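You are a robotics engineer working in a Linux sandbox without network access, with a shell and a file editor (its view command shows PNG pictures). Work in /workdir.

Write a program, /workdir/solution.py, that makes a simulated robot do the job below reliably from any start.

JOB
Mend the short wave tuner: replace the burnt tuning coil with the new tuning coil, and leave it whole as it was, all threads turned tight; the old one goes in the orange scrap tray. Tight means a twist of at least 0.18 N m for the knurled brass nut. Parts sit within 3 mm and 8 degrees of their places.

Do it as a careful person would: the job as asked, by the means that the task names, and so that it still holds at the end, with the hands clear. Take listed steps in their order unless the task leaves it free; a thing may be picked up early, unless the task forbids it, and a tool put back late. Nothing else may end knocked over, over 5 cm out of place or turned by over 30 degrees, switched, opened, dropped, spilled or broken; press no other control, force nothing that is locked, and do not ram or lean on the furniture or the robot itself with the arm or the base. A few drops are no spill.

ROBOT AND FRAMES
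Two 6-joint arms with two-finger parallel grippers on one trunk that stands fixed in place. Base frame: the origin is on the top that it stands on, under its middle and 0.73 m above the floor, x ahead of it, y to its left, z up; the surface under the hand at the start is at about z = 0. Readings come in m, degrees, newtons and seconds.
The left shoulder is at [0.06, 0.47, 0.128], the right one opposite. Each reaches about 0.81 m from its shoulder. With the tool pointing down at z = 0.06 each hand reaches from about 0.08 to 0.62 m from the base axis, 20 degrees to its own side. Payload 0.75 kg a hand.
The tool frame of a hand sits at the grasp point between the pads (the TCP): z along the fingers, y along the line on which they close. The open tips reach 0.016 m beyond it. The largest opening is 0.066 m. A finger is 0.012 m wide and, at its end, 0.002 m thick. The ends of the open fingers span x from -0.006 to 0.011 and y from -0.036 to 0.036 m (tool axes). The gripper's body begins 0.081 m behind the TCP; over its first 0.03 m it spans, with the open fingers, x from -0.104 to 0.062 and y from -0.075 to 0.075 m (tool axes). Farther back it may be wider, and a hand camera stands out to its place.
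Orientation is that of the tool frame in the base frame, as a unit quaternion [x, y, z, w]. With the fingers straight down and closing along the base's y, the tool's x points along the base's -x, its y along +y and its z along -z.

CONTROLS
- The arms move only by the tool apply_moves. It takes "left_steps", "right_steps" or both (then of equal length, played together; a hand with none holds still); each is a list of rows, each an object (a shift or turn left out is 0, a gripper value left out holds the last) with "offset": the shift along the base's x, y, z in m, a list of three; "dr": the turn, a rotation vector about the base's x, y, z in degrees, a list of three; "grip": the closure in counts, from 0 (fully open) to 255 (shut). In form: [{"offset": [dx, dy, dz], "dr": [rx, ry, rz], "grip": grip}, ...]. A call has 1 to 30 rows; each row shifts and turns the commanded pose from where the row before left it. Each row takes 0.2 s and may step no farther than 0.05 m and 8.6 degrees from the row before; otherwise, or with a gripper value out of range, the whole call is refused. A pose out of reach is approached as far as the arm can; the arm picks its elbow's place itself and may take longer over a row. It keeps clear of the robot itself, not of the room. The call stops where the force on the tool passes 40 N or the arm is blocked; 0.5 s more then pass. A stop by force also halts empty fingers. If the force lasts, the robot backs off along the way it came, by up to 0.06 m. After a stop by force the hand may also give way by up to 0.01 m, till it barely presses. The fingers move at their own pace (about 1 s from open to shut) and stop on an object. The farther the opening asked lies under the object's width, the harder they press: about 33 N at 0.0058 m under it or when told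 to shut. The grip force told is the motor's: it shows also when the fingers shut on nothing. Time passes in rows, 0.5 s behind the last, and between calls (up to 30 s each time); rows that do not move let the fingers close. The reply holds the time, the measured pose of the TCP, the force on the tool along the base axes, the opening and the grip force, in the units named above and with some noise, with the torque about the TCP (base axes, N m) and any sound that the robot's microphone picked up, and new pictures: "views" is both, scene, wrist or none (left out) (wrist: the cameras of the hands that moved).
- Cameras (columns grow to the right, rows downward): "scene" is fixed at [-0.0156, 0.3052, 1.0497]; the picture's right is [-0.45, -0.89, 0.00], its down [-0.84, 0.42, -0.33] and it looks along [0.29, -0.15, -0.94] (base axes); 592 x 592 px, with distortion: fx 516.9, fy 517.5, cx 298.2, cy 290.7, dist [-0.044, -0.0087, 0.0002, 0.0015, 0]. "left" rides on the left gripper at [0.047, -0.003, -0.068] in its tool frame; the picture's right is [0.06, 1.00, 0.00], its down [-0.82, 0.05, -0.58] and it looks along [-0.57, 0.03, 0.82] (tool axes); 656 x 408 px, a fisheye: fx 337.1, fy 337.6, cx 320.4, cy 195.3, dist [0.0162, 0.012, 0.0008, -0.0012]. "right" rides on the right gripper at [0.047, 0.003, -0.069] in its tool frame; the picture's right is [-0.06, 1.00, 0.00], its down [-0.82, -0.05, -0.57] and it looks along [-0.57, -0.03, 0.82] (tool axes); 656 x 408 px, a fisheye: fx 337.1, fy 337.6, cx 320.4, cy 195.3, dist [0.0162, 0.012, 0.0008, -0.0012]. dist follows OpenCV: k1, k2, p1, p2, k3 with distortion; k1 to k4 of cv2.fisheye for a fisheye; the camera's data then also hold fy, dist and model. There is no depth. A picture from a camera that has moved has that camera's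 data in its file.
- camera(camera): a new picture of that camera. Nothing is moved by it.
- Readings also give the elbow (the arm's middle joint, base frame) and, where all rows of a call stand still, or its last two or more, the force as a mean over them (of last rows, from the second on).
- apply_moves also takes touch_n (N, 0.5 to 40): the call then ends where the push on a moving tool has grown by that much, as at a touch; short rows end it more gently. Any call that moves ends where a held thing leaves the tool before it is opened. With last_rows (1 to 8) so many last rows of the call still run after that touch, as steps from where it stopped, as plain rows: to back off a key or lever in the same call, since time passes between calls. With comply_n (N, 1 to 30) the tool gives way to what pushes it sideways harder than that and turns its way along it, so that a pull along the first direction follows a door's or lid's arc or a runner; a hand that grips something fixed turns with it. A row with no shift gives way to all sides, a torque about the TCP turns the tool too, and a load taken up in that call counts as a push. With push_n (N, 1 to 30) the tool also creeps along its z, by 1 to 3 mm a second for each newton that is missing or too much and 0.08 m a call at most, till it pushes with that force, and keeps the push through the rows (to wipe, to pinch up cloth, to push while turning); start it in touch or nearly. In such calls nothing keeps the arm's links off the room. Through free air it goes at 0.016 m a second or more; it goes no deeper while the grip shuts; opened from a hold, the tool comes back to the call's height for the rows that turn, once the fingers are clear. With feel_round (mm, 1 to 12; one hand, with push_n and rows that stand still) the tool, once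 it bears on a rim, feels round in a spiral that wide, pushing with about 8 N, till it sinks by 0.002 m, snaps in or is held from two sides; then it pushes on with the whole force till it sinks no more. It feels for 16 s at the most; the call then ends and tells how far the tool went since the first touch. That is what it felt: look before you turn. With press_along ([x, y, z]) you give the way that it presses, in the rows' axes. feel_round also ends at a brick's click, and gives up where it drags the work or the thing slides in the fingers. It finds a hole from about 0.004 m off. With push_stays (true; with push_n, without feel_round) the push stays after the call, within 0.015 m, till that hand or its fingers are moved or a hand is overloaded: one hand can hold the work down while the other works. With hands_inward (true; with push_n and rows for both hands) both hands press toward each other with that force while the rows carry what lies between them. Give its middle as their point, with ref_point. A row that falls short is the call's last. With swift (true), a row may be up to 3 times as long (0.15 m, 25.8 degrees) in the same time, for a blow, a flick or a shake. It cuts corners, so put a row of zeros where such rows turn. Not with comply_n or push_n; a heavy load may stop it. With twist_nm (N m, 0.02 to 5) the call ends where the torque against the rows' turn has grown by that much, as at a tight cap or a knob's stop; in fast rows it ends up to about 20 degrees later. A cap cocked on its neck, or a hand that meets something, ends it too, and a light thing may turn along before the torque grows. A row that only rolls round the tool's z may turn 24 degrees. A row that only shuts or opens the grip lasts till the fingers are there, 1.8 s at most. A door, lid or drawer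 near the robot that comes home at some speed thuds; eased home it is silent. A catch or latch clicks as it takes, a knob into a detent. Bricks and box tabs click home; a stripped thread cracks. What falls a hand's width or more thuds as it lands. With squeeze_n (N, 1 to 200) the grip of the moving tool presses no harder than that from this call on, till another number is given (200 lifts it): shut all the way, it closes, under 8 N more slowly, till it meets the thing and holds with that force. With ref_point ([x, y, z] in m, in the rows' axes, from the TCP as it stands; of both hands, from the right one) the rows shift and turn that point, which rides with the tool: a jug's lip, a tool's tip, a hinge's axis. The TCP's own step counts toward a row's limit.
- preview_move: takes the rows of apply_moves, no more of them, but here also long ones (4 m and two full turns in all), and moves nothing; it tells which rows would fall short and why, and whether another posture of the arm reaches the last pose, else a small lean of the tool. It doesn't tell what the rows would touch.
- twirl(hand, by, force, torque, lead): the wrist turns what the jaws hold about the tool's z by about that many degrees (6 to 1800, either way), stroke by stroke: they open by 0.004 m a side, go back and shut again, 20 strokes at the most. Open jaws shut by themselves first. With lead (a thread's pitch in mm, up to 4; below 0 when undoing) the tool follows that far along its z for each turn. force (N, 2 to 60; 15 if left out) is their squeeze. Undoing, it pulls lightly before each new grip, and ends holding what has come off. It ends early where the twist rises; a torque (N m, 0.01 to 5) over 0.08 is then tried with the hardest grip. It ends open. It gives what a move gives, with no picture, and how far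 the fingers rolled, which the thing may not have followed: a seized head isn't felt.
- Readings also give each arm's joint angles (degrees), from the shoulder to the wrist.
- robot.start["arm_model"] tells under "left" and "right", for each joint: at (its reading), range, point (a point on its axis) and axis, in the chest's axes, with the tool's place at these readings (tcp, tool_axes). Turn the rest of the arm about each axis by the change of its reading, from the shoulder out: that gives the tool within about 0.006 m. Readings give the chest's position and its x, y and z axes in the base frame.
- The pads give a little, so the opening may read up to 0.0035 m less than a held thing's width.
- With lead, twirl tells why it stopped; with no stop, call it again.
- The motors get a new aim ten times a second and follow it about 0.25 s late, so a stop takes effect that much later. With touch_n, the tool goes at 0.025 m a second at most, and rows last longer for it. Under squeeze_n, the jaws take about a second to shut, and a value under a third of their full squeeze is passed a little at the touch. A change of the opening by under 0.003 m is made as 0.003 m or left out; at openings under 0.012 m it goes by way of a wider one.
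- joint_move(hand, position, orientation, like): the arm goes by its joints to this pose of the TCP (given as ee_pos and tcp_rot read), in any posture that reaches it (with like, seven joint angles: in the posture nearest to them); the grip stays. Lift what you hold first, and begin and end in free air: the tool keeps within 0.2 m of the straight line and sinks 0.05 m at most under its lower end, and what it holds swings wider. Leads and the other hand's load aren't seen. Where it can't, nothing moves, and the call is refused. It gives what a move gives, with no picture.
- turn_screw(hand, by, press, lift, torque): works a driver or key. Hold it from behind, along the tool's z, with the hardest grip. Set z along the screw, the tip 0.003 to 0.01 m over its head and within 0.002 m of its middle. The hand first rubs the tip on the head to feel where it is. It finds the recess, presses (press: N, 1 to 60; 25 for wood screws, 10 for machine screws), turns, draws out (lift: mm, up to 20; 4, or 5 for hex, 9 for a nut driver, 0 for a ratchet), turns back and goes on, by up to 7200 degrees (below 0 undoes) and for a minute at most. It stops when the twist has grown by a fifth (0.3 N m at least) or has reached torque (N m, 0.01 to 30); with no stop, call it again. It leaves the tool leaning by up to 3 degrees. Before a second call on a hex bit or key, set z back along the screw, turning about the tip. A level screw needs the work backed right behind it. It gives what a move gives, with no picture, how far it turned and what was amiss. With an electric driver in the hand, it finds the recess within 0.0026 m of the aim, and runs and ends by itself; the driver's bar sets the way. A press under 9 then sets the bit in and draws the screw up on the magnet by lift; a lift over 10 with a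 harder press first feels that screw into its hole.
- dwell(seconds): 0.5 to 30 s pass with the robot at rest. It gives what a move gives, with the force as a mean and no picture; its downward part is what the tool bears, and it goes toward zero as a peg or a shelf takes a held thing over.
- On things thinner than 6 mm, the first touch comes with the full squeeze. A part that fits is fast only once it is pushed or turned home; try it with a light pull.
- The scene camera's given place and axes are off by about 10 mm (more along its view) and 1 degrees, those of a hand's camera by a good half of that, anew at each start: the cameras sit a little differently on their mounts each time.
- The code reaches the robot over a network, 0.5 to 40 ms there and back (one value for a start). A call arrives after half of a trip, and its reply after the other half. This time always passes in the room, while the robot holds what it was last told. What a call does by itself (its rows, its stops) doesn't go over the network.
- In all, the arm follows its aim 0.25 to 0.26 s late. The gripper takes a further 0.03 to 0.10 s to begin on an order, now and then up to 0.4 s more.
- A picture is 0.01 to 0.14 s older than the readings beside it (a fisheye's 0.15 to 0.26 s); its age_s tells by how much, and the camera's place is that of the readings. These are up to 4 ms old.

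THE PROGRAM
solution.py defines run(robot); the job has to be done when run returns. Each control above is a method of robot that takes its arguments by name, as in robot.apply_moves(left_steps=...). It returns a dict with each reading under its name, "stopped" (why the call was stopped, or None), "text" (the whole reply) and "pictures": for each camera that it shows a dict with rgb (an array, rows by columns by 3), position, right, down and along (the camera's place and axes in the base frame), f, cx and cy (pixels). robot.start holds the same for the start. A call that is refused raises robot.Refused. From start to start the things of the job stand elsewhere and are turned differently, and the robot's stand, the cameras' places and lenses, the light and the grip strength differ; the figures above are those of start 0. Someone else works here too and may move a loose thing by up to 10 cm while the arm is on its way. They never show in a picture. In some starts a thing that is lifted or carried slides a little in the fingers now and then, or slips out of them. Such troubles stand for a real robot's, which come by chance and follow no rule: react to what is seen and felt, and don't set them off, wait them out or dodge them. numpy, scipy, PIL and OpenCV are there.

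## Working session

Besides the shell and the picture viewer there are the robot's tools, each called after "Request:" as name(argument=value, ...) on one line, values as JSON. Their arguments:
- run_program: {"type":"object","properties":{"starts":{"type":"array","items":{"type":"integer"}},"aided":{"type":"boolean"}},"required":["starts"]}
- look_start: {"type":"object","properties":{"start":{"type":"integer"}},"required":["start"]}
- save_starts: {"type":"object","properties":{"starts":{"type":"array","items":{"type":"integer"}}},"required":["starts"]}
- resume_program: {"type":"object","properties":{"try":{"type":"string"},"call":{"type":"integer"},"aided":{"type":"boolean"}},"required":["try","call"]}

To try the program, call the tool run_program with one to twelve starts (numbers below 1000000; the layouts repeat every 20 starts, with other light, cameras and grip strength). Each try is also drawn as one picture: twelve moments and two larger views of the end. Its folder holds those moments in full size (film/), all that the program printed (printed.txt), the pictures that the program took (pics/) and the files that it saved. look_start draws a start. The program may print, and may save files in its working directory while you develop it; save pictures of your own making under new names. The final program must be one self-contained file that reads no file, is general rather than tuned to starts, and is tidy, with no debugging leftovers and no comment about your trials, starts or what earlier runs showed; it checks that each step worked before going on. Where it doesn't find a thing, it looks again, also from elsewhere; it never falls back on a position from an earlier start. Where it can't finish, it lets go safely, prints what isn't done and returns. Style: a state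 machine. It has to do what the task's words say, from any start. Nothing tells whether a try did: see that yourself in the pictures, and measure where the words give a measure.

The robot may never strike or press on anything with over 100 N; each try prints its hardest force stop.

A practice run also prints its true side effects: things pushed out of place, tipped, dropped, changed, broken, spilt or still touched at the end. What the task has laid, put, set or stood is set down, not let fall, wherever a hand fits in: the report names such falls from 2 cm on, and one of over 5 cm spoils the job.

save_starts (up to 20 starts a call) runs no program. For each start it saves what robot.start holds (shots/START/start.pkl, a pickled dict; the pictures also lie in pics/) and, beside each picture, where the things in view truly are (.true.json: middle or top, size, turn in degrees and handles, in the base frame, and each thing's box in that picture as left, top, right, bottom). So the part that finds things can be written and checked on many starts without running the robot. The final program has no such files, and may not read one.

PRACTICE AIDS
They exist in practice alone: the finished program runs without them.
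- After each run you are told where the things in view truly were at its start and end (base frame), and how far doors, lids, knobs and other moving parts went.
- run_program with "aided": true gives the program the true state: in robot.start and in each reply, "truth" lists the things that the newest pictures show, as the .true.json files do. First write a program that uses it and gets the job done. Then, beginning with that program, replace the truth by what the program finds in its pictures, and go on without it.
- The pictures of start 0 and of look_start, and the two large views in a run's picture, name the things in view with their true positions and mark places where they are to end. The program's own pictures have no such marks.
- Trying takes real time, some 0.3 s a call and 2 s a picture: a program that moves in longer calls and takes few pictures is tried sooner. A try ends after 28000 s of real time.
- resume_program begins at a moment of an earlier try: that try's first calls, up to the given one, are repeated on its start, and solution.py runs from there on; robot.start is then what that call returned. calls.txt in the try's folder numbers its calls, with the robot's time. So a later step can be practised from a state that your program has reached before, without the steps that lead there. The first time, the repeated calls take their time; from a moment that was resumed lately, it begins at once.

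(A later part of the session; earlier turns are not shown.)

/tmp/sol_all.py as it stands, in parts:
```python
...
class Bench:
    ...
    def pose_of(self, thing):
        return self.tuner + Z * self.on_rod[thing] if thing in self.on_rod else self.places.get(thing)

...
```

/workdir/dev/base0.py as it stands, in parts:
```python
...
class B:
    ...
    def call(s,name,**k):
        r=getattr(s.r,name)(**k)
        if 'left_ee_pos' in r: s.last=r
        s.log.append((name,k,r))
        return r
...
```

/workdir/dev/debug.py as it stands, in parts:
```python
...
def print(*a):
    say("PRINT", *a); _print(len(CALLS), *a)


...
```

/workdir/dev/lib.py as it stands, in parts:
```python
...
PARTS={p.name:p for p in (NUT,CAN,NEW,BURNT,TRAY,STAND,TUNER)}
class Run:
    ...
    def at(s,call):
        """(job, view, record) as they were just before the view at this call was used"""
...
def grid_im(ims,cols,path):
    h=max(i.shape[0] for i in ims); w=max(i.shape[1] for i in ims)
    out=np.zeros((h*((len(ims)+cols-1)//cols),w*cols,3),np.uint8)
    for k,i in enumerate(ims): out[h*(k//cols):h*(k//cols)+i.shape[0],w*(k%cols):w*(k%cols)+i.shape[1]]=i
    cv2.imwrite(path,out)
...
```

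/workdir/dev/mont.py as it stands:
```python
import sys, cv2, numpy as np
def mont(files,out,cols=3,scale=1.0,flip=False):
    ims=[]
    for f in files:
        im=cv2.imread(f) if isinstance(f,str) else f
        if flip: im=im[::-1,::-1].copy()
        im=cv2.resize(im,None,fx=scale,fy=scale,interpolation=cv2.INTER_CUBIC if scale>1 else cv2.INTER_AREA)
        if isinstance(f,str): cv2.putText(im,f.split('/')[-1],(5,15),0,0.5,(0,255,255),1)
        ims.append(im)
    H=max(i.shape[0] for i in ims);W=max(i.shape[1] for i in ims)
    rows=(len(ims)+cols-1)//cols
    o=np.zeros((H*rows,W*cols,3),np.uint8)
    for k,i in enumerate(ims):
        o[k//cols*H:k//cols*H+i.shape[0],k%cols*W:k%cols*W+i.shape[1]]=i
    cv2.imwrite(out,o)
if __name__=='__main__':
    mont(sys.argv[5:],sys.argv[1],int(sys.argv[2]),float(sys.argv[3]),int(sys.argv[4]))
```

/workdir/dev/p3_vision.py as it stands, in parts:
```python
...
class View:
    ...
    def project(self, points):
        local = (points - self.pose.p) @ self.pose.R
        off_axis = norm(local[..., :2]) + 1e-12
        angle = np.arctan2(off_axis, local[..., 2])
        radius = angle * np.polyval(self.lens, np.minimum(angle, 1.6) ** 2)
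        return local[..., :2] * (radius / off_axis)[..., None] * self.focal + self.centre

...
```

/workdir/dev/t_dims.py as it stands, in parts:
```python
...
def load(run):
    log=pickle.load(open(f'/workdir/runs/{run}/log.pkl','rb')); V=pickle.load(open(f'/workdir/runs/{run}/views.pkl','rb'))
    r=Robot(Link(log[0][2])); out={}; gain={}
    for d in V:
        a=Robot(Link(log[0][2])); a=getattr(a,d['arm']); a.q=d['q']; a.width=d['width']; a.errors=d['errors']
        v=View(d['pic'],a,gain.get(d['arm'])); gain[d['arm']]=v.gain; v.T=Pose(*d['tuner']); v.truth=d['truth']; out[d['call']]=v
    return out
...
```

```bash
cd /workdir/dev; cat p9_job.py
```

```text
# ---------------------------------------------------------------- the job

STROKE_END = 145 * DEG
HOLD_SPOT, FINGERTIP = np.array([0, -0.039, DECK]), np.array([0.004, 0, 0.017])
# Twists on the nut beyond the wrist's own friction, in N m: aimed at, and accepted if the pads slip first.
AIMED_TWIST, LEAST_TWIST = 0.28, 0.23
SEAT_STIFFNESS = 0.03 / DEG


class Job(Hands):
    """The state machine: each state looks, acts and returns the next state."""

    def __init__(self, link):
        super().__init__(link)
        self.plugged = BURNT
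        self.turns = 0.0
        self.twists = []
        self.troubles, self.interrupted, self.dropped_at = 0, None, None

    def run(self):
        state, in_a_row = self.survey, 0
        for _ in range(150):
            try:
                state, in_a_row = state(), 0
            except (Trouble, self.robot.link.Refused) as trouble:
                print(f"Trouble in {state.__doc__}: {trouble}")
                self.troubles, in_a_row = self.troubles + 1, in_a_row + 1
                self.note_setback()
                if state != self.recover:
                    self.interrupted = state
                state = self.recover
            if state is None:
                return print("The tuner is mended.")
            if self.troubles > 20 or in_a_row > 4:
                break
        self.give_up(self.interrupted if state == self.recover else state)

    def give_up(self, state):
        for arm in self.robot.arms:
            for action in (self.free_hand, self.put_down_here, self.rest):
                try:
                    action(arm)
                except (Trouble, self.robot.link.Refused) as trouble:
                    print(f"Trouble in leaving off: {trouble}")
        print(f"Not done: {state.__doc__}, and the steps after it.")

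    def put_down_here(self, arm):
        """Lowers what the hand holds, as it hangs, on to whatever is below."""
        if arm.held:
            for _ in range(8):
                self.robot.go(arm, arm.tool - Z * max(0, self.gap(arm) - 8 * MM), 0.012)
            self.robot.feel(arm, -0.02)
            self.let_go(arm)

    def free_hand(self, arm):
        """Puts down what the hand still holds, and draws it back from whatever it is near."""
        robot, bench = self.robot, self.bench
        if arm.held and not arm.spans(arm.held.part):
            self.dropped_at, arm.held = arm.tool.p * [1, 1, 0] + Z * 0.03, None
        if arm.held:
            part, pose = arm.held.part, load_pose(arm)
            if bench.is_on_rod(pose) and pose.p[2] < ROD_TOP + part.mouth - 3 * MM:
                self.lower(arm, Pose([*pose.p[:2], min(pose.p[2], part.loose)], pose.R))
                self.let_go(arm)
            else:
                if self.gap(arm) < 12 * MM:
                    self.lift(arm)
                self.park(arm)
        elif self.gap(arm) < 12 * MM:
            if arm.width > 3 * MM:
                robot.grip(arm, arm.width + 12 * MM)
            robot.go(arm, backed(arm.tool, CAN), 0.015, free=False)

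    def recover(self):
        """getting the hands free and finding what is lost"""
        self.bench.survey.loosen()
        self.resting.clear()
        for arm in sorted(self.robot.arms, key=lambda arm: not arm.held):
            self.free_hand(arm)
        if self.interrupted == self.survey:
            self.bench.survey.start_over()
            return self.survey
        for part in (CAN, NUT, BURNT, NEW):
            if self.bench.pose_of(part) is None:
                self.find(part, self.dropped_at)
        if self.troubles % 6 == 0:
            self.find_tuner()
            self.bench.survey.start_over()
            self.calibrate()
        return self.interrupted

    def survey(self):
        """finding the tuner, the tray and the new coil"""
        bench = self.bench
        for arm in self.robot.arms:
            view = self.look(arm)
            bench.see_board(view)
            bench.see_tuner(view)
        if not bench.survey.knows_tuner:
            self.find_tuner()
        bench.board[:] = [[np.inf], [-np.inf]]
        self.calibrate()
        for thing, side in ((TRAY, -0.24), (NEW, 0.26)):
            for view in self.views_of(bench.tuner @ (Y * side), 0.27):
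                bench.see(view, STAND)
                if bench.see(view, thing):
                    break
            else:
                raise Trouble(f"the {thing.name} is nowhere to be seen")
        return self.take_off_nut

    def grip_nut(self):
        plan = self.plan(NUT)
        self.take(NUT, plan)
        return plan.arm

    def regrip_nut(self, arm, way):
        """Lets go of the nut, rolls back to where a stroke in direction `way` begins, and grips again."""
        robot, grasp = self.robot, NUT.grasp(0.0, NUT.beyonds[0])
        place = load_pose(arm).p
        self.release(arm)
        robot.roll(arm, -way * STROKE_END - arm.rolled)
        _, nut = self.sight(arm, NUT, Pose(place, (arm.tool @ grasp.inv()).R))
        self.close_on(arm, NUT, nut, grasp)
        return nut.p[2]

    def take_off_nut(self):
        """taking off the nut"""
        robot = self.robot
        self.find(NUT)
        if self.bench.is_parked(NUT):
            return self.take_off_can
        if NUT not in self.bench.on_rod:
            self.put_aside(NUT)
            return self.take_off_nut
        arm = self.grip_nut()
        for _ in range(14):
            height = self.regrip_nut(arm, -1)
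            robot.roll(arm, -STROKE_END - arm.rolled, 14 * DEG)
            if height > NUT.loose - 2.5 * MM and robot.feel(arm, 5 * MM):
                self.lift(arm)
                self.park(arm)
                return self.take_off_nut
        raise Trouble("the nut does not come off")

    def take_off_can(self):
        """taking off the can"""
        self.find(CAN)
        if self.bench.is_parked(CAN):
            return self.unplug_burnt_coil
        self.put_aside(CAN)
        return self.take_off_can

    def plan_unplugging(self):
        """A hand and its pose for holding the tuner down, and a plan for the other hand to pull."""
        bench, best = self.bench, (np.inf, None)
        spot, coil = bench.tuner @ HOLD_SPOT, bench.pose_of(BURNT)
        for holder in self.robot.arms:
            puller, holds, pulls = self.robot.other(holder), [], []
            for swung, lean, roll in product((-30, -15, 0, 15, 30), (35, 45), (-160, 0, 160)):
                pose = (pointing(spot, heading(spot - holder.shoulder) + swung * DEG, lean * DEG)
                        @ Pose(R=turn(Z * roll * DEG)) @ Pose(-FINGERTIP))
                strain = strain_of(holder, [pose + Z * 5 * MM, backed(pose, BURNT)], 0, bench.solids())
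                if strain < np.inf:
                    holds.append((strain + (lean - 35) / 20, pose, hand_cloud(holder, [pose], 0)))
            for tilt, spun in product((20, 28, 36), spins(coil)):
                grasp = BURNT.grasp(tilt * DEG, BURNT.beyonds[0])
                tools = [spun @ grasp, backed(spun @ grasp, BURNT), spun @ grasp + Z * 0.045]
                strain = strain_of(puller, tools, opening(BURNT), bench.solids(BURNT))
                if strain < np.inf:
                    pulls.append((strain + tilt / 40, Plan(puller, grasp, spun), hand_cloud(puller, tools, opening(BURNT))))
            for hold, pull in product(holds, pulls):
                gap = cloud_gap(hold[2], pull[2])
                strain = hold[0] + pull[0] + (max(0, 30 * MM - gap) / (10 * MM)) ** 2 if gap > 8 * MM else np.inf
                best = min(best, (strain, (holder, hold[1], pull[1])), key=lambda pair: pair[0])
        if best[1] is None:
            raise Trouble("the two hands have no room at the tuner")
        return best[1]

    def hold_tuner_down(self, arm, pose):
        robot = self.robot
        self.travel(arm, backed(pose, BURNT))
        robot.grip(arm, 0, 30)
        robot.go(arm, pose + Z * 5 * MM, 0.012)
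        robot.settle(arm, pose + Z * 4 * MM, across=1.5 * MM, height=2.5 * MM, angle=1.5 * DEG)
        if robot.feel(arm, -12 * MM, FINGERTIP) or not robot.exert(arm, -Z * 21, FINGERTIP, rows=8):
            raise Trouble("the hand does not come to rest on the tuner")
        self.bench.survey.loosen(1 * MM, 0.5 * DEG)

    def unplug_burnt_coil(self):
        """pulling the burnt coil out of its socket"""
        robot = self.robot
        if self.plugged is not BURNT:
            return self.scrap_burnt_coil
        self.find(BURNT)
        holder, pose, plan = self.plan_unplugging()
        self.hold_tuner_down(holder, pose)
        self.take(BURNT, plan, alone=False)
        arm, start, holding = plan.arm, plan.arm.tool, holder.tool
        inward = unit((arm.shoulder - start.p) * [1, 1, 0])
        for force in range(4, 42, 2):
            pulled = robot.exert(arm, force * (Z + 0.15 * inward), rows=2)
            if "pop" in robot.heard or arm.tool.p[2] - start.p[2] > 5 * MM + 3 * max(0, holder.tool.p[2] - holding.p[2]):
                self.plugged = None
            if self.plugged is None or not pulled or holder.tool.p[2] > holding.p[2] + 3 * MM:
                break
        if arm.tool.p[2] > start.p[2] + 14 * MM:
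            robot.go(arm, start + Z * 10 * MM, 0.006, free=False)
        self.let_go(arm)
        robot.go(holder, backed(holder.tool, BURNT), 0.01, free=False)
        self.bench.survey.loosen()
        if self.plugged:
            raise Trouble("the burnt coil does not come out")
        return self.scrap_burnt_coil

    def scrap_places(self):
        tray = self.bench.places[TRAY]
        return [BURNT.lying(tray.p * [1, 1, 0] + Z * TRAY_FLOOR, heading(tray.R[:, 1]) + way * DEG)
                for way in (0, 180, 25, -25, 155, 205, 60, -60, 120, 240)]

    def scrap_burnt_coil(self):
        """putting the burnt coil in the scrap tray"""
        self.find(BURNT)
        if self.bench.is_in_tray(BURNT):
            return self.lay_on_new_coil
        self.find(TRAY)
        plan = self.plan(BURNT, self.scrap_places())
        if plan is None:
            self.put_aside(BURNT)
        else:
            self.take(BURNT, plan)
            self.lift(plan.arm)
            self.set_down(plan.arm, self.scrap_places)
        return self.scrap_burnt_coil

    def lay_on(self, part):
        """Tells whether a part is well down on the rod; if not, brings it there or to a handier place."""
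        self.find(part)
        if self.bench.on_rod.get(part, np.inf) < part.loose + 2.8 * MM:
            return True
        plan = self.plan(part, [self.bench.tuner + Z * part.loose])
        if plan is None:
            self.put_aside(part)
        else:
            self.take(part, plan)
            self.slip_on(plan.arm, self.lift(plan.arm))
            self.let_go(plan.arm)
        return False

    def lay_on_new_coil(self):
        """putting the new coil on the rod"""
        return self.plug_new_coil if self.lay_on(NEW) else self.lay_on_new_coil

    def align_pins(self, arm, view, coil):
        """Turns the held coil until the stripe over its pins runs along the tuner, as the socket does."""
        for _ in range(4):
            stripe = stripe_heading(view, coil)
            if stripe is None:
                raise Trouble("the coil's stripe is not to be seen")
            miss = wrap(stripe - heading(self.bench.tuner.R[:, 1]), np.pi)
            if abs(miss) < 2 * DEG:
                return
            self.robot.roll(arm, miss, 10 * DEG)
            view, coil = self.look(arm), load_pose(arm)
            view.uncover()

    def plug_new_coil(self):
        """pressing the new coil into its socket"""
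        robot = self.robot
        if self.plugged is NEW:
            return self.put_on_can
        if not self.lay_on(NEW):
            return self.plug_new_coil
        plan = self.plan(NEW)
        view, coil = self.take(NEW, plan)
        arm = plan.arm
        self.align_pins(arm, view, coil)
        for wiggle in np.array([0, 3, -6, 9, -12, 16, -20]) * DEG:
            robot.roll(arm, wiggle, 3 * DEG)
            robot.feel(arm, -12 * MM)
            if load_pose(arm).p[2] < NEW.home + 4.5 * MM:
                break
        else:
            raise Trouble("the coil's pins do not find their holes")
        for force in range(8, 42, 2):
            if not robot.exert(arm, -Z * force, rows=2) or "snap" in robot.heard:
                break
        if "snap" in robot.heard or not robot.feel(arm, 4 * MM):
            self.plugged = NEW
        self.let_go(arm)
        if self.plugged is not NEW:
            raise Trouble("the new coil does not hold in its socket")
        return self.put_on_can

    def put_on_can(self):
        """putting the can back"""
        return self.lay_on_nut if self.lay_on(CAN) else self.put_on_can

    def lay_on_nut(self):
        """putting the nut on the rod"""
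        self.turns = 0.0
        return self.tighten_nut if self.lay_on(NUT) else self.lay_on_nut

    def screw_on(self, arm):
        """One stroke, in steps that shrink as the twist grows; returns the twist that the nut took twice."""
        robot, begun, place = self.robot, arm.rolled, arm.tool.p
        robot.exert(arm, -Z * 1)
        step, loaded, taken = 3 * DEG, 0.0, [0.0, 0.0]
        while (arm.rolled < STROKE_END and taken[-2] < AIMED_TWIST and loaded < 16 * DEG
               and norm((arm.tool.p - place)[:2]) < 5 * MM):
            robot.roll(arm, step)
            self.twists.append(arm.twist)
            twist = arm.twist - min(np.median(self.twists), 0.13)
            taken, loaded = sorted(taken + [twist]), loaded + step * (twist > LEAST_TWIST)
            step = np.clip((AIMED_TWIST + 0.03 - twist) / SEAT_STIFFNESS, 1.5 * DEG, 9 * DEG)
        self.turns += (arm.rolled - begun) / (2 * np.pi)
        return taken[-2]

    def tighten_nut(self):
        """screwing the nut tight"""
        if NUT not in self.bench.on_rod:
            return self.lay_on_nut
        arm = self.grip_nut()
        for _ in range(14):
            self.regrip_nut(arm, 1)
            twist = self.screw_on(arm)
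            if twist > LEAST_TWIST:
                print(f"The nut took {twist:.2f} N m after {self.turns:.1f} turns.")
                self.let_go(arm)
                return self.check_work
        self.lift(arm)
        raise Trouble("the nut does not get tight")

    def check_work(self):
        """checking the work"""
        bench = self.bench
        self.find(NUT)
        if not bench.is_home(NUT, 3 * MM if self.turns > 4.5 else 1.7 * MM):
            return self.take_off_nut
        for arm in self.robot.arms:
            self.rest(arm)
        return None


def run(robot):
    Job(robot).run()
```

```bash
cd /workdir/dev; cat t_see.py lib.py; python3 t_see.py 031_start63 nut 180 183 187 420 424 429
```

```text
"""t_see.py RUN part call... : replays see() and draws the result"""
from t_show import *
import lib
r=Run(sys.argv[1]); part=PARTS[sys.argv[2]]; ims=[]
for c in map(int,sys.argv[3:]):
    job,v,rec=r.at(c); b=job.bench; b.survey.covariance*=0.02; b.board=np.array([[b.tuner.p[0]-.145,-.5],[.53,.6]])
    F=[]; pl=lib.plausible; lib.plausible=lambda f:(F.append(f),pl(f))[1]
    p=b.see(v,part); lib.plausible=pl
    im=show(v,part.outline if F[-1].pose else (lambda e:[]),F[-1].pose or Pose(),0.8)
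    cv2.putText(im,f"{rec['call']} {F[-1].found}/{F[-1].share:.2f} {p is not None}",(5,20),0,0.7,(0,0,255),2); ims.append(im)
grid_im(ims,3,'/tmp/a.png')
import glob,sys,pickle
sys.path.insert(0,'/workdir/dev')
src=''.join(open(f).read() for f in sorted(glob.glob('/workdir/dev/p[0-9]*.py')))
open('/tmp/sol_all.py','w').write(src)
exec(compile(src,'/tmp/sol_all.py','exec'))
from mont import mont
np.set_printoptions(precision=2,suppress=True,linewidth=200)
class Link:
    def __init__(s,start): s.start=start
def draw(view,outline,pose,sc=1,flip=True,im=None,col=(0,255,0)):
    if im is None:
        im=cv2.resize(np.clip(view.image[:,:,::-1]*255,0,255).astype(np.uint8),None,fx=sc,fy=sc,interpolation=cv2.INTER_CUBIC)
    for e in outline(pose.inv()@view.pose.p):
        if len(e.points)==0: continue
        px=view.project(pose@e.points); ok=view.shows(px)
        for p,o in zip(px,ok): cv2.circle(im,tuple(int(x) for x in np.clip((p+0.5)*sc-0.5,-1e4,1e4)*16),14,col if o else (0,0,255),-1,cv2.LINE_AA,4)
    return im[::-1,::-1].copy() if flip else im
def mmdeg(d): return np.r_[d[:3]*1e3,d[3:]/DEG]
def fit_dims(groups,model,P,prior=None,iters=6,doubt=None,verbose=True):
    """groups: list of (views,pose). Gauss-Newton over dims P and per-group poses."""
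    P=P.copy(); poses=[g[1] for g in groups]; doubt=spread(5*MM,3*DEG) if doubt is None else doubt
    for it in range(iters):
        reach=[7,7,4,4,3,3,3,3][it]
        n=len(P); H=np.zeros((n+6*len(groups),)*2); b=np.zeros(len(H)); res=[]
        for gi,(views,g0) in enumerate(groups):
            pose=poses[gi]
            for v in views:
                eye=pose.inv()@v.pose.p; E=model(P)(eye)
                dE=[model(P+1e-6*np.eye(n)[k])(eye) for k in range(n)]
                for ei,e in enumerate(E):
                    if len(e.points)==0 or any(len(d[ei].points)!=len(e.points) for d in dE): continue
                    seen=v.shows(v.project(pose@e.points))
                    if not seen.any(): continue
                    rows,off=measure(v,lambda _:[e],pose,reach)
                    m=off[np.arange(len(off)),np.abs(off).argmin(1)]; m=np.clip(m,-1e3,1e3)
                    J=np.zeros((len(m),len(H))); J[:,n+6*gi:n+6*gi+6]=rows
                    for k in range(n): J[:,k]=(rows[:,:3]*(((dE[k][ei].points-e.points)/1e-6)[seen]@pose.R.T)).sum(1)
                    w=1/(1+(m/max(0.8,reach/3))**2)**2/0.5**2
                    H+=J.T@(J*w[:,None]); b+=J.T@(w*m); res+=list(m)
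            s=slice(n+6*gi,n+6*gi+6); Pi=np.linalg.inv(doubt); H[s,s]+=Pi; b[s]-=Pi@pose.change_from(g0)
        pr=np.full(n,3*MM) if prior is None else prior
        H[:n,:n]+=np.diag(1/pr**2)
        d=np.linalg.solve(H,b); P+=d[:n]; poses=[p.moved(d[n+6*i:n+6*i+6]) for i,p in enumerate(poses)]
        res=np.array(res)
        if verbose: print(P*1e3,(np.abs(res)<1).mean().round(2),np.median(np.abs(res)).round(2))
    return P,poses
def rep(f,*pairs):
    s=open('/workdir/dev/'+f).read()
    for a,b in pairs:
        assert a in s,(f,a); s=s.replace(a,b)
    open('/workdir/dev/'+f,'w').write(s)

PARTS={p.name:p for p in (NUT,CAN,NEW,BURNT,TRAY,STAND,TUNER)}
class Run:
        s.d=pickle.load(open(f'/workdir/runs/{path}/views.pkl','rb')); s.views=s.d['views']; s.calls=s.d['calls']
    def at(s,call):
        """(job, view, record) as they were just before the view at this call was used"""
        v=min(s.views,key=lambda v:abs(v['call']-call))
        job=Job(Link(s.d['start'])); arm=getattr(job.robot,v['arm']); b=job.bench
        arm.q,arm.width,arm.errors=v['q'],v['width'],v['errors']
        b.survey.tuner=Pose(*v['tuner']); b.survey.knows_tuner=True
        b.on_rod={PARTS[n]:z for n,z in v['on_rod'].items()}; b.places={PARTS[n]:Pose(*x) for n,x in v['places'].items()}
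        if v['held']: arm.held=Hold(PARTS[v['held'][0]],Pose(*v['held'][1:]))
        return job,View(v['pic'],arm,v['gain']),v
def grid_im(ims,cols,path):
    h=max(i.shape[0] for i in ims); w=max(i.shape[1] for i in ims)
    out=np.zeros((h*((len(ims)+cols-1)//cols),w*cols,3),np.uint8)
    for k,i in enumerate(ims): out[h*(k//cols):h*(k//cols)+i.shape[0],w*(k%cols):w*(k%cols)+i.shape[1]]=i
    cv2.imwrite(path,out)
def crop_at(im,v,p,sc,h=220):
    c=(v.size-1-v.project(p))*sc; x,y=int(c[0]),int(c[1]); im=cv2.copyMakeBorder(im,600,600,600,600,0); return im[max(0,y+600-h):y+600+h,max(0,x+600-h):x+600+h]
```

View /tmp/a.png

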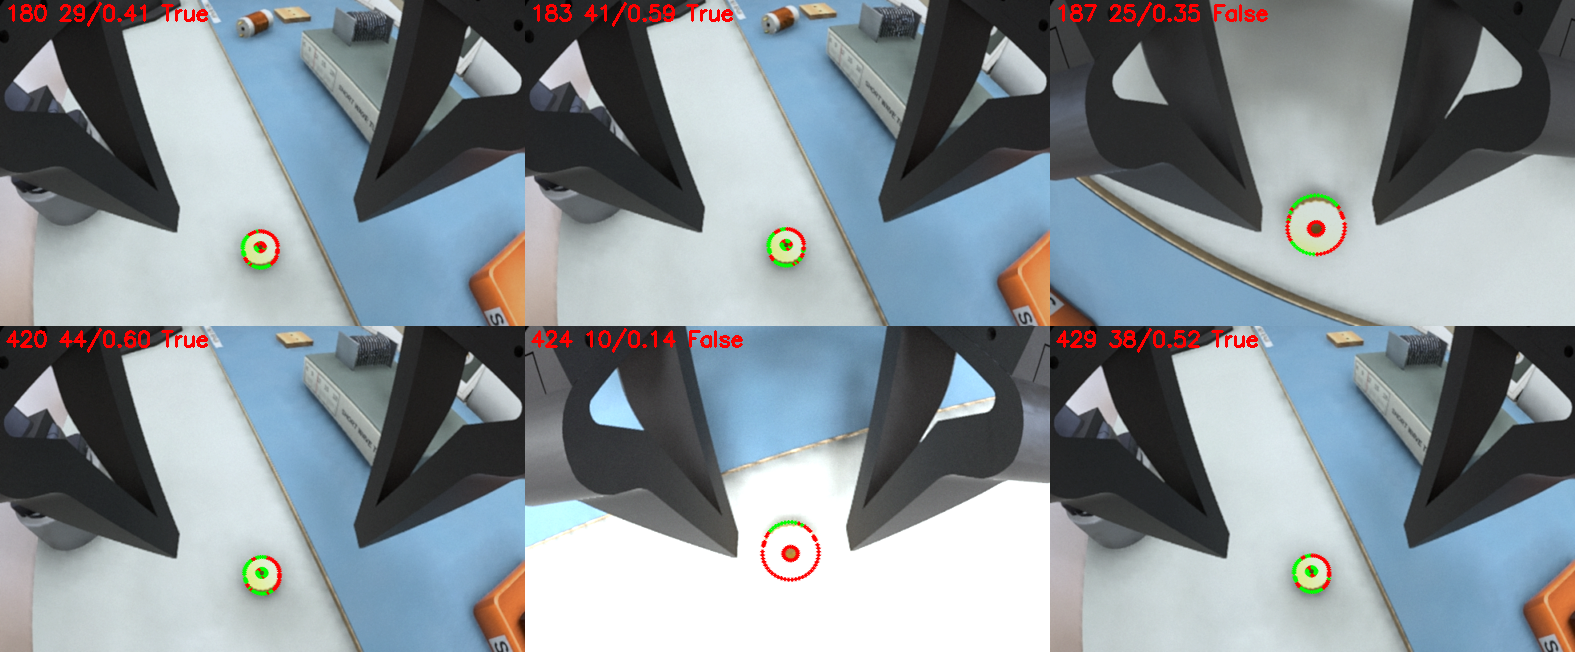

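```bash
cd /workdir/dev; cat > t_zoom.py <<'E'
"""t_zoom.py RUN part call... : raw and balanced crops round the part's known place"""
from lib import *
r=Run(sys.argv[1]); part=PARTS[sys.argv[2]]; ims=[];ims2=[]
for c in map(int,sys.argv[3:]):
    job,v,rec=r.at(c); b=job.bench
    p=b.pose_of(part); u=v.project(p.p).astype(int)
    raw=rec['pic']['rgb'][:,:,::-1]; bal=np.clip(v.image[:,:,::-1]*255,0,255).astype(np.uint8)
    for im,L in ((raw,ims),(bal,ims2)):
        im=cv2.copyMakeBorder(im,60,60,60,60,0)[u[1]:u[1]+120,u[0]:u[0]+120][::-1,::-1]
        L.append(cv2.resize(im,None,fx=2.2,fy=2.2,interpolation=cv2.INTER_CUBIC))
    print(rec['call'],v.gain,'nut',v.image[u[1]+8,u[0]+8],'raw',raw[u[1]+8,u[0]+8][::-1],'bench',v.image[u[1],u[0]+50],raw[u[1],u[0]+50][::-1])
grid_im(ims+ims2,len(ims),'/tmp/a.png')
E
python3 t_zoom.py 031_start63 nut 180 183 187 420 424 429
```

```text
180 [0.86 0.91 0.97] nut [0.86 0.91 0.72] raw [255 255 190] bench [0.81 0.85 0.86] [239 239 226]
183 [0.87 0.92 0.98] nut [0.87 0.92 0.73] raw [254 254 191] bench [0.8  0.84 0.84] [232 232 220]
187 [0.83 0.87 0.92] nut [0.45 0.43 0.34] raw [136 124  93] bench [0.73 0.77 0.77] [224 224 213]
420 [0.89 0.94 1.  ] nut [0.89 0.94 0.7 ] raw [255 255 178] bench [0.8  0.85 0.85] [229 230 218]
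424 [1.26 1.3  1.36] nut [1.26 1.29 1.34] raw [255 253 252] bench [1.17 1.2  1.19] [236 235 223]
429 [0.88 0.93 0.98] nut [0.87 0.92 0.71] raw [253 254 185] bench [0.81 0.85 0.86] [234 233 222]
```

View /tmp/a.png

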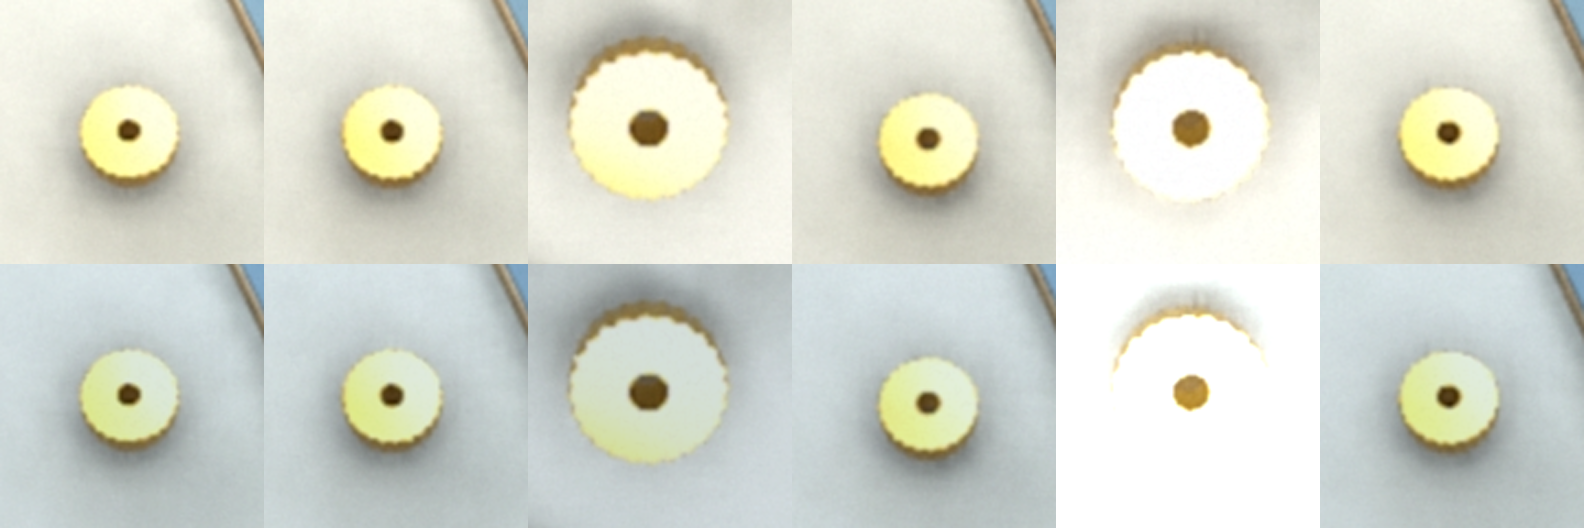

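```bash
cd /workdir/dev; cat > /tmp/clip.py <<'E'
import glob,cv2,numpy as np
for r in sorted(glob.glob('/workdir/runs/029_*')+glob.glob('/workdir/runs/03*_*')+glob.glob('/workdir/runs/026_*')):
    out=r.split('/')[-1]
    for h in ('left','right'):
        fs=sorted(glob.glob(r+f'/pics/*_{h}.png'))[:40]
        if not fs: continue
        H=np.zeros((3,256)); 
        for f in fs:
            im=cv2.imread(f)[:,:,::-1]
            for c in range(3): H[c]+=np.bincount(im[:,:,c].ravel(),minlength=256)
        H/=H.sum(1,keepdims=True)
        out+=f' | {h} {len(fs)} '+' '.join(f"{H[c,250:].sum()*100:.2f}/{H[c,240:250].sum()*100:.2f}" for c in range(3))
    print(out)
E
python3 /tmp/clip.py
```

```text
026_start18
026_start21
026_start29
026_start34
026_start37
026_start5
029_start29
029_start42
029_start43
029_start44
029_start47
029_start50
029_start52
029_start55
029_start56
029_start6
030_start61
030_start63
031_start61 | left 40 1.36/1.81 3.66/3.79 3.03/3.19 | right 13 0.23/0.46 0.11/0.39 0.06/0.34
031_start63 | left 13 1.14/1.21 1.11/1.48 1.55/2.17 | right 40 2.68/4.29 1.77/3.55 0.37/1.33
```

```bash
cd /workdir; ls shots | head -70 | tr '\n' ' '; ls shots/3 shots/3/pics; ls runs/029_start56; df -h /workdir /tmp | cat; cat > /tmp/clip.py <<'E'
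import glob,cv2,numpy as np,pickle
for r in sorted(glob.glob('/workdir/shots/*/start.pkl')):
    d=pickle.load(open(r,'rb')); out=r.split('/')[-2]
    for h in ('left','right'):
        im=d['pictures'][h]['rgb']
        out+=f' | {im.reshape(-1,3).max(0)} {(im[...,:2].min(-1)>248).mean()*100:.2f} med {np.median(im.reshape(-1,3),0)}'
    print(out)
E
python3 /tmp/clip.py | head -40
```

```text
0 1 10 100 101 102 103 104 105 106 107 108 109 11 110 111 112 113 114 115 116 117 118 119 12 120 121 122 123 124 125 126 127 128 129 13 130 131 132 133 134 135 136 137 138 139 14 15 16 17 18 19 2 3 4 5 6 7 8 9 shots/3:
pics
start.pkl

shots/3/pics:
000_left.json
000_left.png
000_left.true.json
000_right.json
000_right.png
000_right.true.json
000_scene.json
000_scene.png
000_scene.true.json
calls.txt
film.png
log.txt
printed.txt
solution.py
views.pkl
Filesystem      Size  Used Avail Use% Mounted on
/dev/vda        252G  2.3G   79G   3% /
/dev/vda        252G  2.3G   79G   3% /
0 | [255 255 255] 4.81 med [119. 146. 151.] | [255 255 244] 0.10 med [120. 138. 140.]
1 | [255 255 255] 11.13 med [127. 159. 180.] | [255 255 255] 3.57 med [130. 162. 182.]
10 | [243 219 202] 0.00 med [ 89. 108. 112.] | [255 255 255] 0.25 med [105. 128. 138.]
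100 | [255 255 255] 8.65 med [132. 160. 166.] | [255 255 255] 6.09 med [150. 178. 186.]
101 | [255 251 250] 0.00 med [102. 125. 135.] | [247 244 244] 0.00 med [117. 121. 111.]
102 | [254 242 238] 0.00 med [ 97. 120. 130.] | [255 248 235] 0.00 med [113. 129. 129.]
103 | [255 237 226] 0.00 med [100. 117. 127.] | [255 255 255] 0.21 med [108. 129. 141.]
104 | [255 252 253] 0.00 med [107. 131. 141.] | [243 231 231] 0.00 med [108. 123. 127.]
105 | [255 249 247] 0.00 med [121. 143. 151.] | [255 255 255] 1.21 med [134. 149. 158.]
106 | [253 245 244] 0.00 med [107. 129. 137.] | [248 252 251] 0.00 med [ 96. 115. 124.]
107 | [255 255 253] 0.89 med [116. 138. 149.] | [255 255 255] 2.24 med [134. 159. 171.]
108 | [255 255 255] 6.04 med [134. 166. 182.] | [255 253 248] 0.18 med [101. 123. 135.]
109 | [255 255 250] 2.07 med [112. 134. 139.] | [247 251 243] 0.00 med [ 93. 117. 128.]
11 | [255 255 255] 4.06 med [126. 158. 178.] | [255 255 255] 0.50 med [120. 149. 165.]
110 | [255 237 234] 0.00 med [ 97. 122. 136.] | [255 255 254] 0.43 med [114. 140. 151.]
111 | [255 255 249] 7.02 med [114. 144. 150.] | [255 255 249] 0.78 med [123. 139. 142.]
112 | [255 255 255] 7.67 med [128. 153. 157.] | [237 221 212] 0.00 med [ 96. 116. 125.]
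113 | [255 255 252] 0.07 med [103. 124. 131.] | [176 175 176] 0.00 med [67. 83. 94.]
114 | [255 255 255] 3.65 med [121. 153. 170.] | [255 255 255] 0.40 med [132. 156. 165.]
115 | [255 255 255] 5.98 med [123. 157. 179.] | [255 255 255] 1.92 med [131. 153. 168.]
116 | [255 255 255] 1.23 med [113. 136. 145.] | [255 255 255] 0.47 med [117. 141. 152.]
117 | [255 255 255] 4.14 med [121. 150. 161.] | [233 225 218] 0.00 med [105. 122. 126.]
118 | [240 255 255] 0.00 med [115. 148. 160.] | [255 249 245] 0.00 med [125. 143. 145.]
119 | [255 251 249] 0.00 med [120. 139. 144.] | [255 255 255] 5.76 med [142. 164. 172.]
12 | [236 230 222] 0.00 med [ 94. 114. 121.] | [255 238 221] 0.00 med [108. 123. 129.]
120 | [255 255 255] 0.64 med [103. 130. 151.] | [245 244 253] 0.00 med [ 96. 119. 135.]
121 | [241 238 242] 0.00 med [ 92. 114. 130.] | [255 255 255] 0.58 med [107. 132. 153.]
122 | [255 255 255] 7.07 med [125. 155. 164.] | [255 255 255] 0.35 med [114. 143. 165.]
123 | [255 255 255] 5.02 med [136. 162. 168.] | [255 255 254] 0.09 med [113. 131. 133.]
124 | [255 241 230] 0.00 med [107. 128. 136.] | [254 241 234] 0.00 med [100. 119. 132.]
125 | [255 255 255] 3.38 med [119. 146. 157.] | [255 255 255] 2.79 med [135. 154. 166.]
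126 | [255 255 255] 6.34 med [120. 149. 164.] | [255 255 255] 0.73 med [104. 130. 139.]
127 | [255 255 255] 9.57 med [133. 160. 169.] | [246 245 239] 0.00 med [108. 125. 135.]
128 | [255 255 255] 0.61 med [106. 133. 142.] | [217 214 203] 0.00 med [ 92. 112. 123.]
129 | [255 255 255] 7.47 med [137. 168. 181.] | [255 255 255] 2.87 med [125. 146. 153.]
13 | [255 255 255] 0.01 med [121. 157. 173.] | [255 255 255] 1.54 med [122. 144. 160.]
130 | [233 221 224] 0.00 med [ 87. 106. 118.] | [255 242 235] 0.00 med [107. 124. 134.]
131 | [255 252 250] 0.00 med [ 99. 121. 130.] | [255 255 255] 1.72 med [122. 146. 157.]
132 | [255 240 232] 0.00 med [ 96. 120. 129.] | [255 249 248] 0.00 med [125. 147. 157.]
133 | [255 251 246] 0.08 med [ 97. 122. 130.] | [255 255 255] 0.89 med [104. 130. 146.]
```

```bash
cd /workdir/dev; cat t_reg.py t_false.py t_show.py; cat debug.py
```

```text
"""replay all see/hold of given runs; print only anomalies"""
from lib import *
import lib,re
TRUE={NUT:"knurled brass nut",CAN:"screening can",NEW:"new tuning coil",BURNT:"burnt tuning coil",TRAY:"orange scrap tray",TUNER:"tuner case",STAND:""}
L=[]; _pl=plausible
def pl(f): L.append(f); return _pl(f)
lib.plausible=pl; _cv=convincing; lib.convincing=lambda f:(L.append(f),_cv(f))[1]
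RAT=[]
def rwr(view,part,found):
    flipped = part.flipped(found.pose)
    other = fit(view, part.outline, flipped, part.doubt, view.reach(flipped.p, spread(2 * MM, 0)))
    RAT.append(merit(other)/merit(found))
    return other if merit(other) > 1.12 * merit(found) else found
if len(sys.argv)>1 and sys.argv[1]=='-r': Bench.right_way_round=staticmethod(rwr); sys.argv.pop(1)
stats={}
for run in sys.argv[1:]:
    r=Run(run); todo={}
    for l in open(f'/workdir/runs/{run}/log.txt'):
        m=re.match(r' *(\d+) +(tuner|hold|see (?:nut|can|new coil|burnt coil))( .*)',l)
        if m and 0<int(m[1])<1300: todo.setdefault(int(m[1]),[]).append((m[2],m[3]))
    for c,what in todo.items():
        job,v,rec=r.at(c); b=job.bench; b.survey.covariance*=0.02; b.board=np.array([[b.tuner.p[0]-.145,-.5],[.53,.5]])
        tt=[t for t in rec['truth'] or [] if t['name']=='tuner case']
        off=(b.tuner@np.array([0,.04,0])-tt[0]['centre'])*[1,1,0] if tt else np.zeros(3)
        for w,old in what:
            if w=='tuner': b.see_tuner(v); continue
            RAT.clear()
            if w=='hold': t=v.arm.held.part; p=load_pose(v.arm) if b.see_hold(v) else None; p=p and load_pose(v.arm)
            else: t=PARTS[w[4:]]; p=b.see(v,t)
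            tr=[x for x in rec['truth'] or [] if x['name']==TRUE[t] and 'centre' in x]
            key=(w[:4],t.name,'rod' if t in b.on_rod else '')
            if p is None or not tr:
                if tr and 'None' not in old and 'False' not in old: print(run,c,w,t.name,'LOST',L[-1].found,round(L[-1].share,2))
                continue
            e=(t.middle(p)-tr[0]['centre']-off)*1e3; dt=np.arccos(np.clip(p.axis[2],-1,1))/DEG-tr[0]['tilt']
            stats.setdefault(key,[]).append((norm(e),abs(dt),L[-1].share,RAT[0] if RAT else 0))
            if (abs(dt)>9 or norm(e[:2])>5 or (RAT and RAT[0]>1.05)) and t is not BURNT: print(run,c,w,t.name,e.round(1),round(dt),L[-1].found,round(L[-1].share,2),np.round(RAT,2),'dist',norm(p.p-v.pose.p).round(2))
for k,s in sorted(stats.items()): s=np.array(s); print(k,len(s),'med',np.median(s,0).round(2),'min share',s[:,2].min().round(2))
"""t_false.py parts STEP : forget a part and search the view; count false and missed sightings against the truth"""
from t_show import *
import lib,multiprocessing as mp,time
cv2.setNumThreads(1)
TRUE={NUT:"knurled brass nut",CAN:"screening can",NEW:"new tuning coil",BURNT:"burnt tuning coil"}
parts=[PARTS[n] for n in sys.argv[1].split(',')]; step=int(sys.argv[2])
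RUNS=sys.argv[3:] or "023_start12 023_start15 024_start13 024_start17 025_start14 025_start19 022_start4 022_start7".split()
def work(run):
    r=Run(run); out=[]
    for k,rec in enumerate(r.views):
        if rec['held'] or rec['call']<20 or (rec['call']>720 and run!='029_start44') or k%step: continue
        for part in parts:
            job,v,_=r.at(rec['call']); b=job.bench; b.survey.covariance*=0.02
            b.board=np.array([[b.tuner.p[0]-.145,b.tuner.p[1]-.42],[.535,b.tuner.p[1]+.48]])
            if (part in (BURNT,CAN) and NUT in b.on_rod) or (part in (NEW,BURNT) and CAN in b.on_rod and part in b.on_rod): continue
            t=[x for x in rec['truth'] or [] if x['name']==TRUE[part] and 'centre' in x]
            b.forget(part)
            F=[]; pl=lib.plausible; lib.plausible=lambda f:(F.append(f),pl(f))[1]
            p=b.see(v,part); lib.plausible=pl
            inview=False; kind='-'
            if t:
                mid=np.array(t[0]['centre']); kind='stand' if t[0]['tilt']<30 else 'lie' if t[0]['tilt']<150 else 'inv'
                inview=bool(v.shows(v.project(mid+part.radius*np.vstack([np.eye(3),-np.eye(3)]))).all() and 0.12<norm(mid-v.pose.p)<0.35)
            res='none' if p is None else 'ok' if t and norm(part.middle(p)-mid)<0.022 else 'FALSE'
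            if res=='ok' and abs(np.arccos(np.clip(p.axis[2],-1,1))/DEG-t[0]['tilt'])>25: res='turned'
            out.append((part.name,kind if inview else 'out',res,f"{run}:{rec['call']}",F[-1].found,round(F[-1].share,2)))
    return out
t0=time.time()
with mp.Pool(2) as P: res=sum(P.map(work,RUNS,1),[])
stat={}
for x in res: stat.setdefault(x[:3],[]).append(x[3:])
for k,s in sorted(stat.items()):
    bad=k[2] in('FALSE','turned') or (k[2]=='none' and k[1]!='out')
    print(k,len(s),' '.join(f"{a}({f}/{h})" for a,f,h in s[:9]) if bad else np.percentile([x[2] for x in s],[0,10,50]) if k[2]=='ok' else '')
print(round(time.time()-t0),'s')
from lib import *
def show(view,outline,pose,sc=2):
    im=cv2.resize(np.clip(view.image[:,:,::-1]*255,0,255).astype(np.uint8),None,fx=sc,fy=sc,interpolation=cv2.INTER_CUBIC)
    for e in outline(pose.inv()@view.pose.p):
        if len(e.points)==0: continue
        px=view.project(pose@e.points); ok=view.shows(px)
        good=np.zeros(len(px),bool)
        for i in range(len(px)):
            _,off=measure(view,lambda _:[only(e,np.arange(len(px))==i)],pose,3); good[i]=len(off) and np.abs(off).min()<1.5
        for p,o,g in zip(px,ok,good): cv2.circle(im,tuple(int(x) for x in np.clip((p+0.5)*sc-0.5,-1e4,1e4)*16),24,(0,255,0) if g else (0,0,255) if o else (255,0,0),-1,cv2.LINE_AA,4)
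    return im[::-1,::-1].copy()
if __name__=='__main__':
    r=Run(sys.argv[1]); ims=[]
    for c in map(int,sys.argv[2:]):
        job,v,rec=r.at(c); ok=job.bench.see_hold(v); v.uncover(); p=load_pose(v.arm)
        im=show(v,v.arm.held.part.held_outline,p,1.8)
        cr=crop_at(im,v,v.arm.held.part.middle(p),1.8,260).copy(); cv2.putText(cr,f"{rec['call']} {ok}",(5,20),0,0.7,(0,0,255),2); ims.append(cr)
    grid_im(ims,3,'/tmp/a.png')


# ======================= dev logging only =======================
import pickle, traceback, time
np.set_printoptions(precision=1, suppress=True, linewidth=200)
LOG, VIEWS, CALLS = [], [], []


def say(*a):
    LOG.append(f"{len(CALLS):4d} " + " ".join(str(x) for x in a))


def md(d):
    return np.r_[d[:3] * 1e3, d[3:] / DEG]


class Logged:
    def __init__(self, link):
        self.link, self.start, self.Refused = link, link.start, link.Refused
        self.truth = None

    def __getattr__(self, name):
        def call(**k):
            r = getattr(self.link, name)(**k)
            CALLS.append((name, k, {x: y for x, y in r.items() if x not in ("pictures",)}))
            if name == "camera": self.truth = r.get("truth")
            extra = [l for l in r["text"].split("\n") if not l.startswith(("time_s", "left_", "right_", "chest", "left joints", "right joints", "truth", "head pan")) and name != "camera"]
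            if extra: say("!!", extra)
            return r
        return call


def wrap_method(cls, name, after, before=None):
    orig = getattr(cls, name)
    def f(self, *a, **k):
        if before: before(self, *a, **k)
        r = orig(self, *a, **k)
        if after: after(self, r, *a, **k)
        return r
    f.__name__, f.__doc__ = orig.__name__, orig.__doc__
    setattr(cls, name, f)


FITS = []
_fit = fit
def fit(views, outline, *a, **k):
    f = _fit(views, outline, *a, **k); FITS.append(f); return f
_best = best_fit
def best_fit(*a, **k):
    f = _best(*a, **k); FITS.append(f); return f

TRUE = {NUT: "knurled brass nut", CAN: "screening can", NEW: "new tuning coil", BURNT: "burnt tuning coil", TRAY: "orange scrap tray", TUNER: "tuner case", STAND: ""}
JOB = []
def true_of(thing):
    for t in JOB[0].robot.link.truth or []:
        if t["name"] == TRUE[thing] and "centre" in t: return t
def vs_truth(thing, pose):
    t = true_of(thing)
    if not t or pose is None: return ""
    c = pose @ (-Z * thing.length / 2) if isinstance(thing, Part) else pose @ np.array([0, 0.04 * (thing is TUNER), t["centre"][2]])
    return f"err {(c - t['centre']) * 1e3} tilt {np.arccos(np.clip(pose.axis[2], -1, 1)) / DEG:.0f}/{t['tilt']}"
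_pl = plausible
def plausible(f): FITS.append(f); return _pl(f)
_cv = convincing
def convincing(f): FITS.append(f); return _cv(f)
def lastfit():
    return f"{FITS[-1].found}/{FITS[-1].share:.2f}" if FITS else "-"
def on_view(self, v, pic, arm):
    VIEWS.append(dict(call=len(CALLS), arm=arm.name, pic=pic, q=arm.q, width=arm.width, errors=arm.errors, gain=v.gain, tuner=(self.tuner.p, self.tuner.R),
                      on_rod={p.name: z for p, z in self.on_rod.items()}, places={p.name: (x.p, x.R) for p, x in self.places.items()},
                      held=arm.held and (arm.held.part.name, arm.held.grasp.p, arm.held.grasp.R), truth=JOB[0].robot.link.truth))
    say("view", len(VIEWS) - 1, arm.name)
wrap_method(Bench, "view", on_view)
wrap_method(Bench, "see", lambda s, r, v, t, **k: say("  see", t.name, lastfit(), None if r is None else (r.p * 1e3), "rod" if t in s.on_rod else "", vs_truth(t, r)), lambda *a, **k: FITS.clear())
PRE = {}
def pre_tuner(s, v): FITS.clear(); PRE["t"] = v.pose.inv() @ (s.tuner @ (Z * ROD_TOP))
wrap_method(Bench, "see_tuner", lambda s, r, v: say("  tuner", r, len(FITS), lastfit(), "rod moved in view", v.pose.R @ (v.pose.inv() @ (s.tuner @ (Z * ROD_TOP)) - PRE["t"]) * 1e3, vs_truth(TUNER, s.tuner)), pre_tuner)
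def pre_hold(s, v): FITS.clear(); PRE["h"] = v.arm.held.grasp
wrap_method(Bench, "see_hold", lambda s, r, v: say("  hold", r, len(FITS), lastfit(), "change", md(v.arm.held.grasp.inv().change_from(PRE["h"].inv())), vs_truth(v.arm.held.part, load_pose(v.arm))), pre_hold)
def state_of(arm):
    o = f"{arm.name[0]} w {arm.width * 1e3:.1f} up {arm.upthrust:.1f} tw {arm.twist:.2f}"
    p = load_pose(arm) if arm.held else arm.tool
    return o + f" {'load' if arm.held else 'tool'} {(JOB[0].bench.tuner.inv() @ p).p * 1e3}"
wrap_method(Hands, "plan", lambda s, r, part, *a, **k: say("plan", part.name, r and (r.arm.name, round(np.arctan2(r.grasp.axis[0], -r.grasp.axis[2]) / DEG), r.arm.posture(r.pose @ r.grasp) / DEG)))
wrap_method(Hands, "close_on", lambda s, r, arm, *a: say("gripped", state_of(arm)))
wrap_method(Hands, "lower", lambda s, r, arm, *a: say("lowered", f"{r * 1e3:.1f}", state_of(arm)))
wrap_method(Robot, "reset_aim", lambda s, r, arm: say("  reset aim", arm.slack / DEG))
wrap_method(Robot, "exert", lambda s, r, arm, force, *a, **k: say("  exert", force, state_of(arm)))
wrap_method(Robot, "roll", lambda s, r, arm, angle, *a, **k: say("  roll", round(angle / DEG, 1), state_of(arm)))
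wrap_method(Robot, "feel", lambda s, r, arm, rise, *a, **k: say("  feel", round(rise * 1e3, 1), r, len(CALLS) - PRE["f"], state_of(arm)), lambda *a, **k: PRE.update(f=len(CALLS)))
wrap_method(Robot, "settle", lambda s, r, arm, *a, **k: say("  settle", len(CALLS) - PRE["s"], md(a[0].change_from(arm.tool))), lambda *a, **k: PRE.update(s=len(CALLS)))
for _n in [n for n, f in vars(Job).items() if callable(f) and f.__doc__ and f.__doc__[0].islower()]:
    wrap_method(Job, _n, None, lambda s, *a, n=_n: say("STATE", n))
_stripe = stripe_heading
def stripe_heading(v, p):
    r = _stripe(v, p); say("  stripe", r and round(r / DEG, 1)); return r
_print = print
def print(*a):
    say("PRINT", *a); _print(len(CALLS), *a)


def run(robot):
    job = Job(Logged(robot)); JOB.append(job)
    try:
        job.run()
    except Exception:
        print(traceback.format_exc()[-900:])
    finally:
        open("log.txt", "w").write("\n".join(LOG) + "\n")
        pickle.dump(dict(start=robot.start, views=VIEWS, calls=CALLS), open("views.pkl", "wb"))
```

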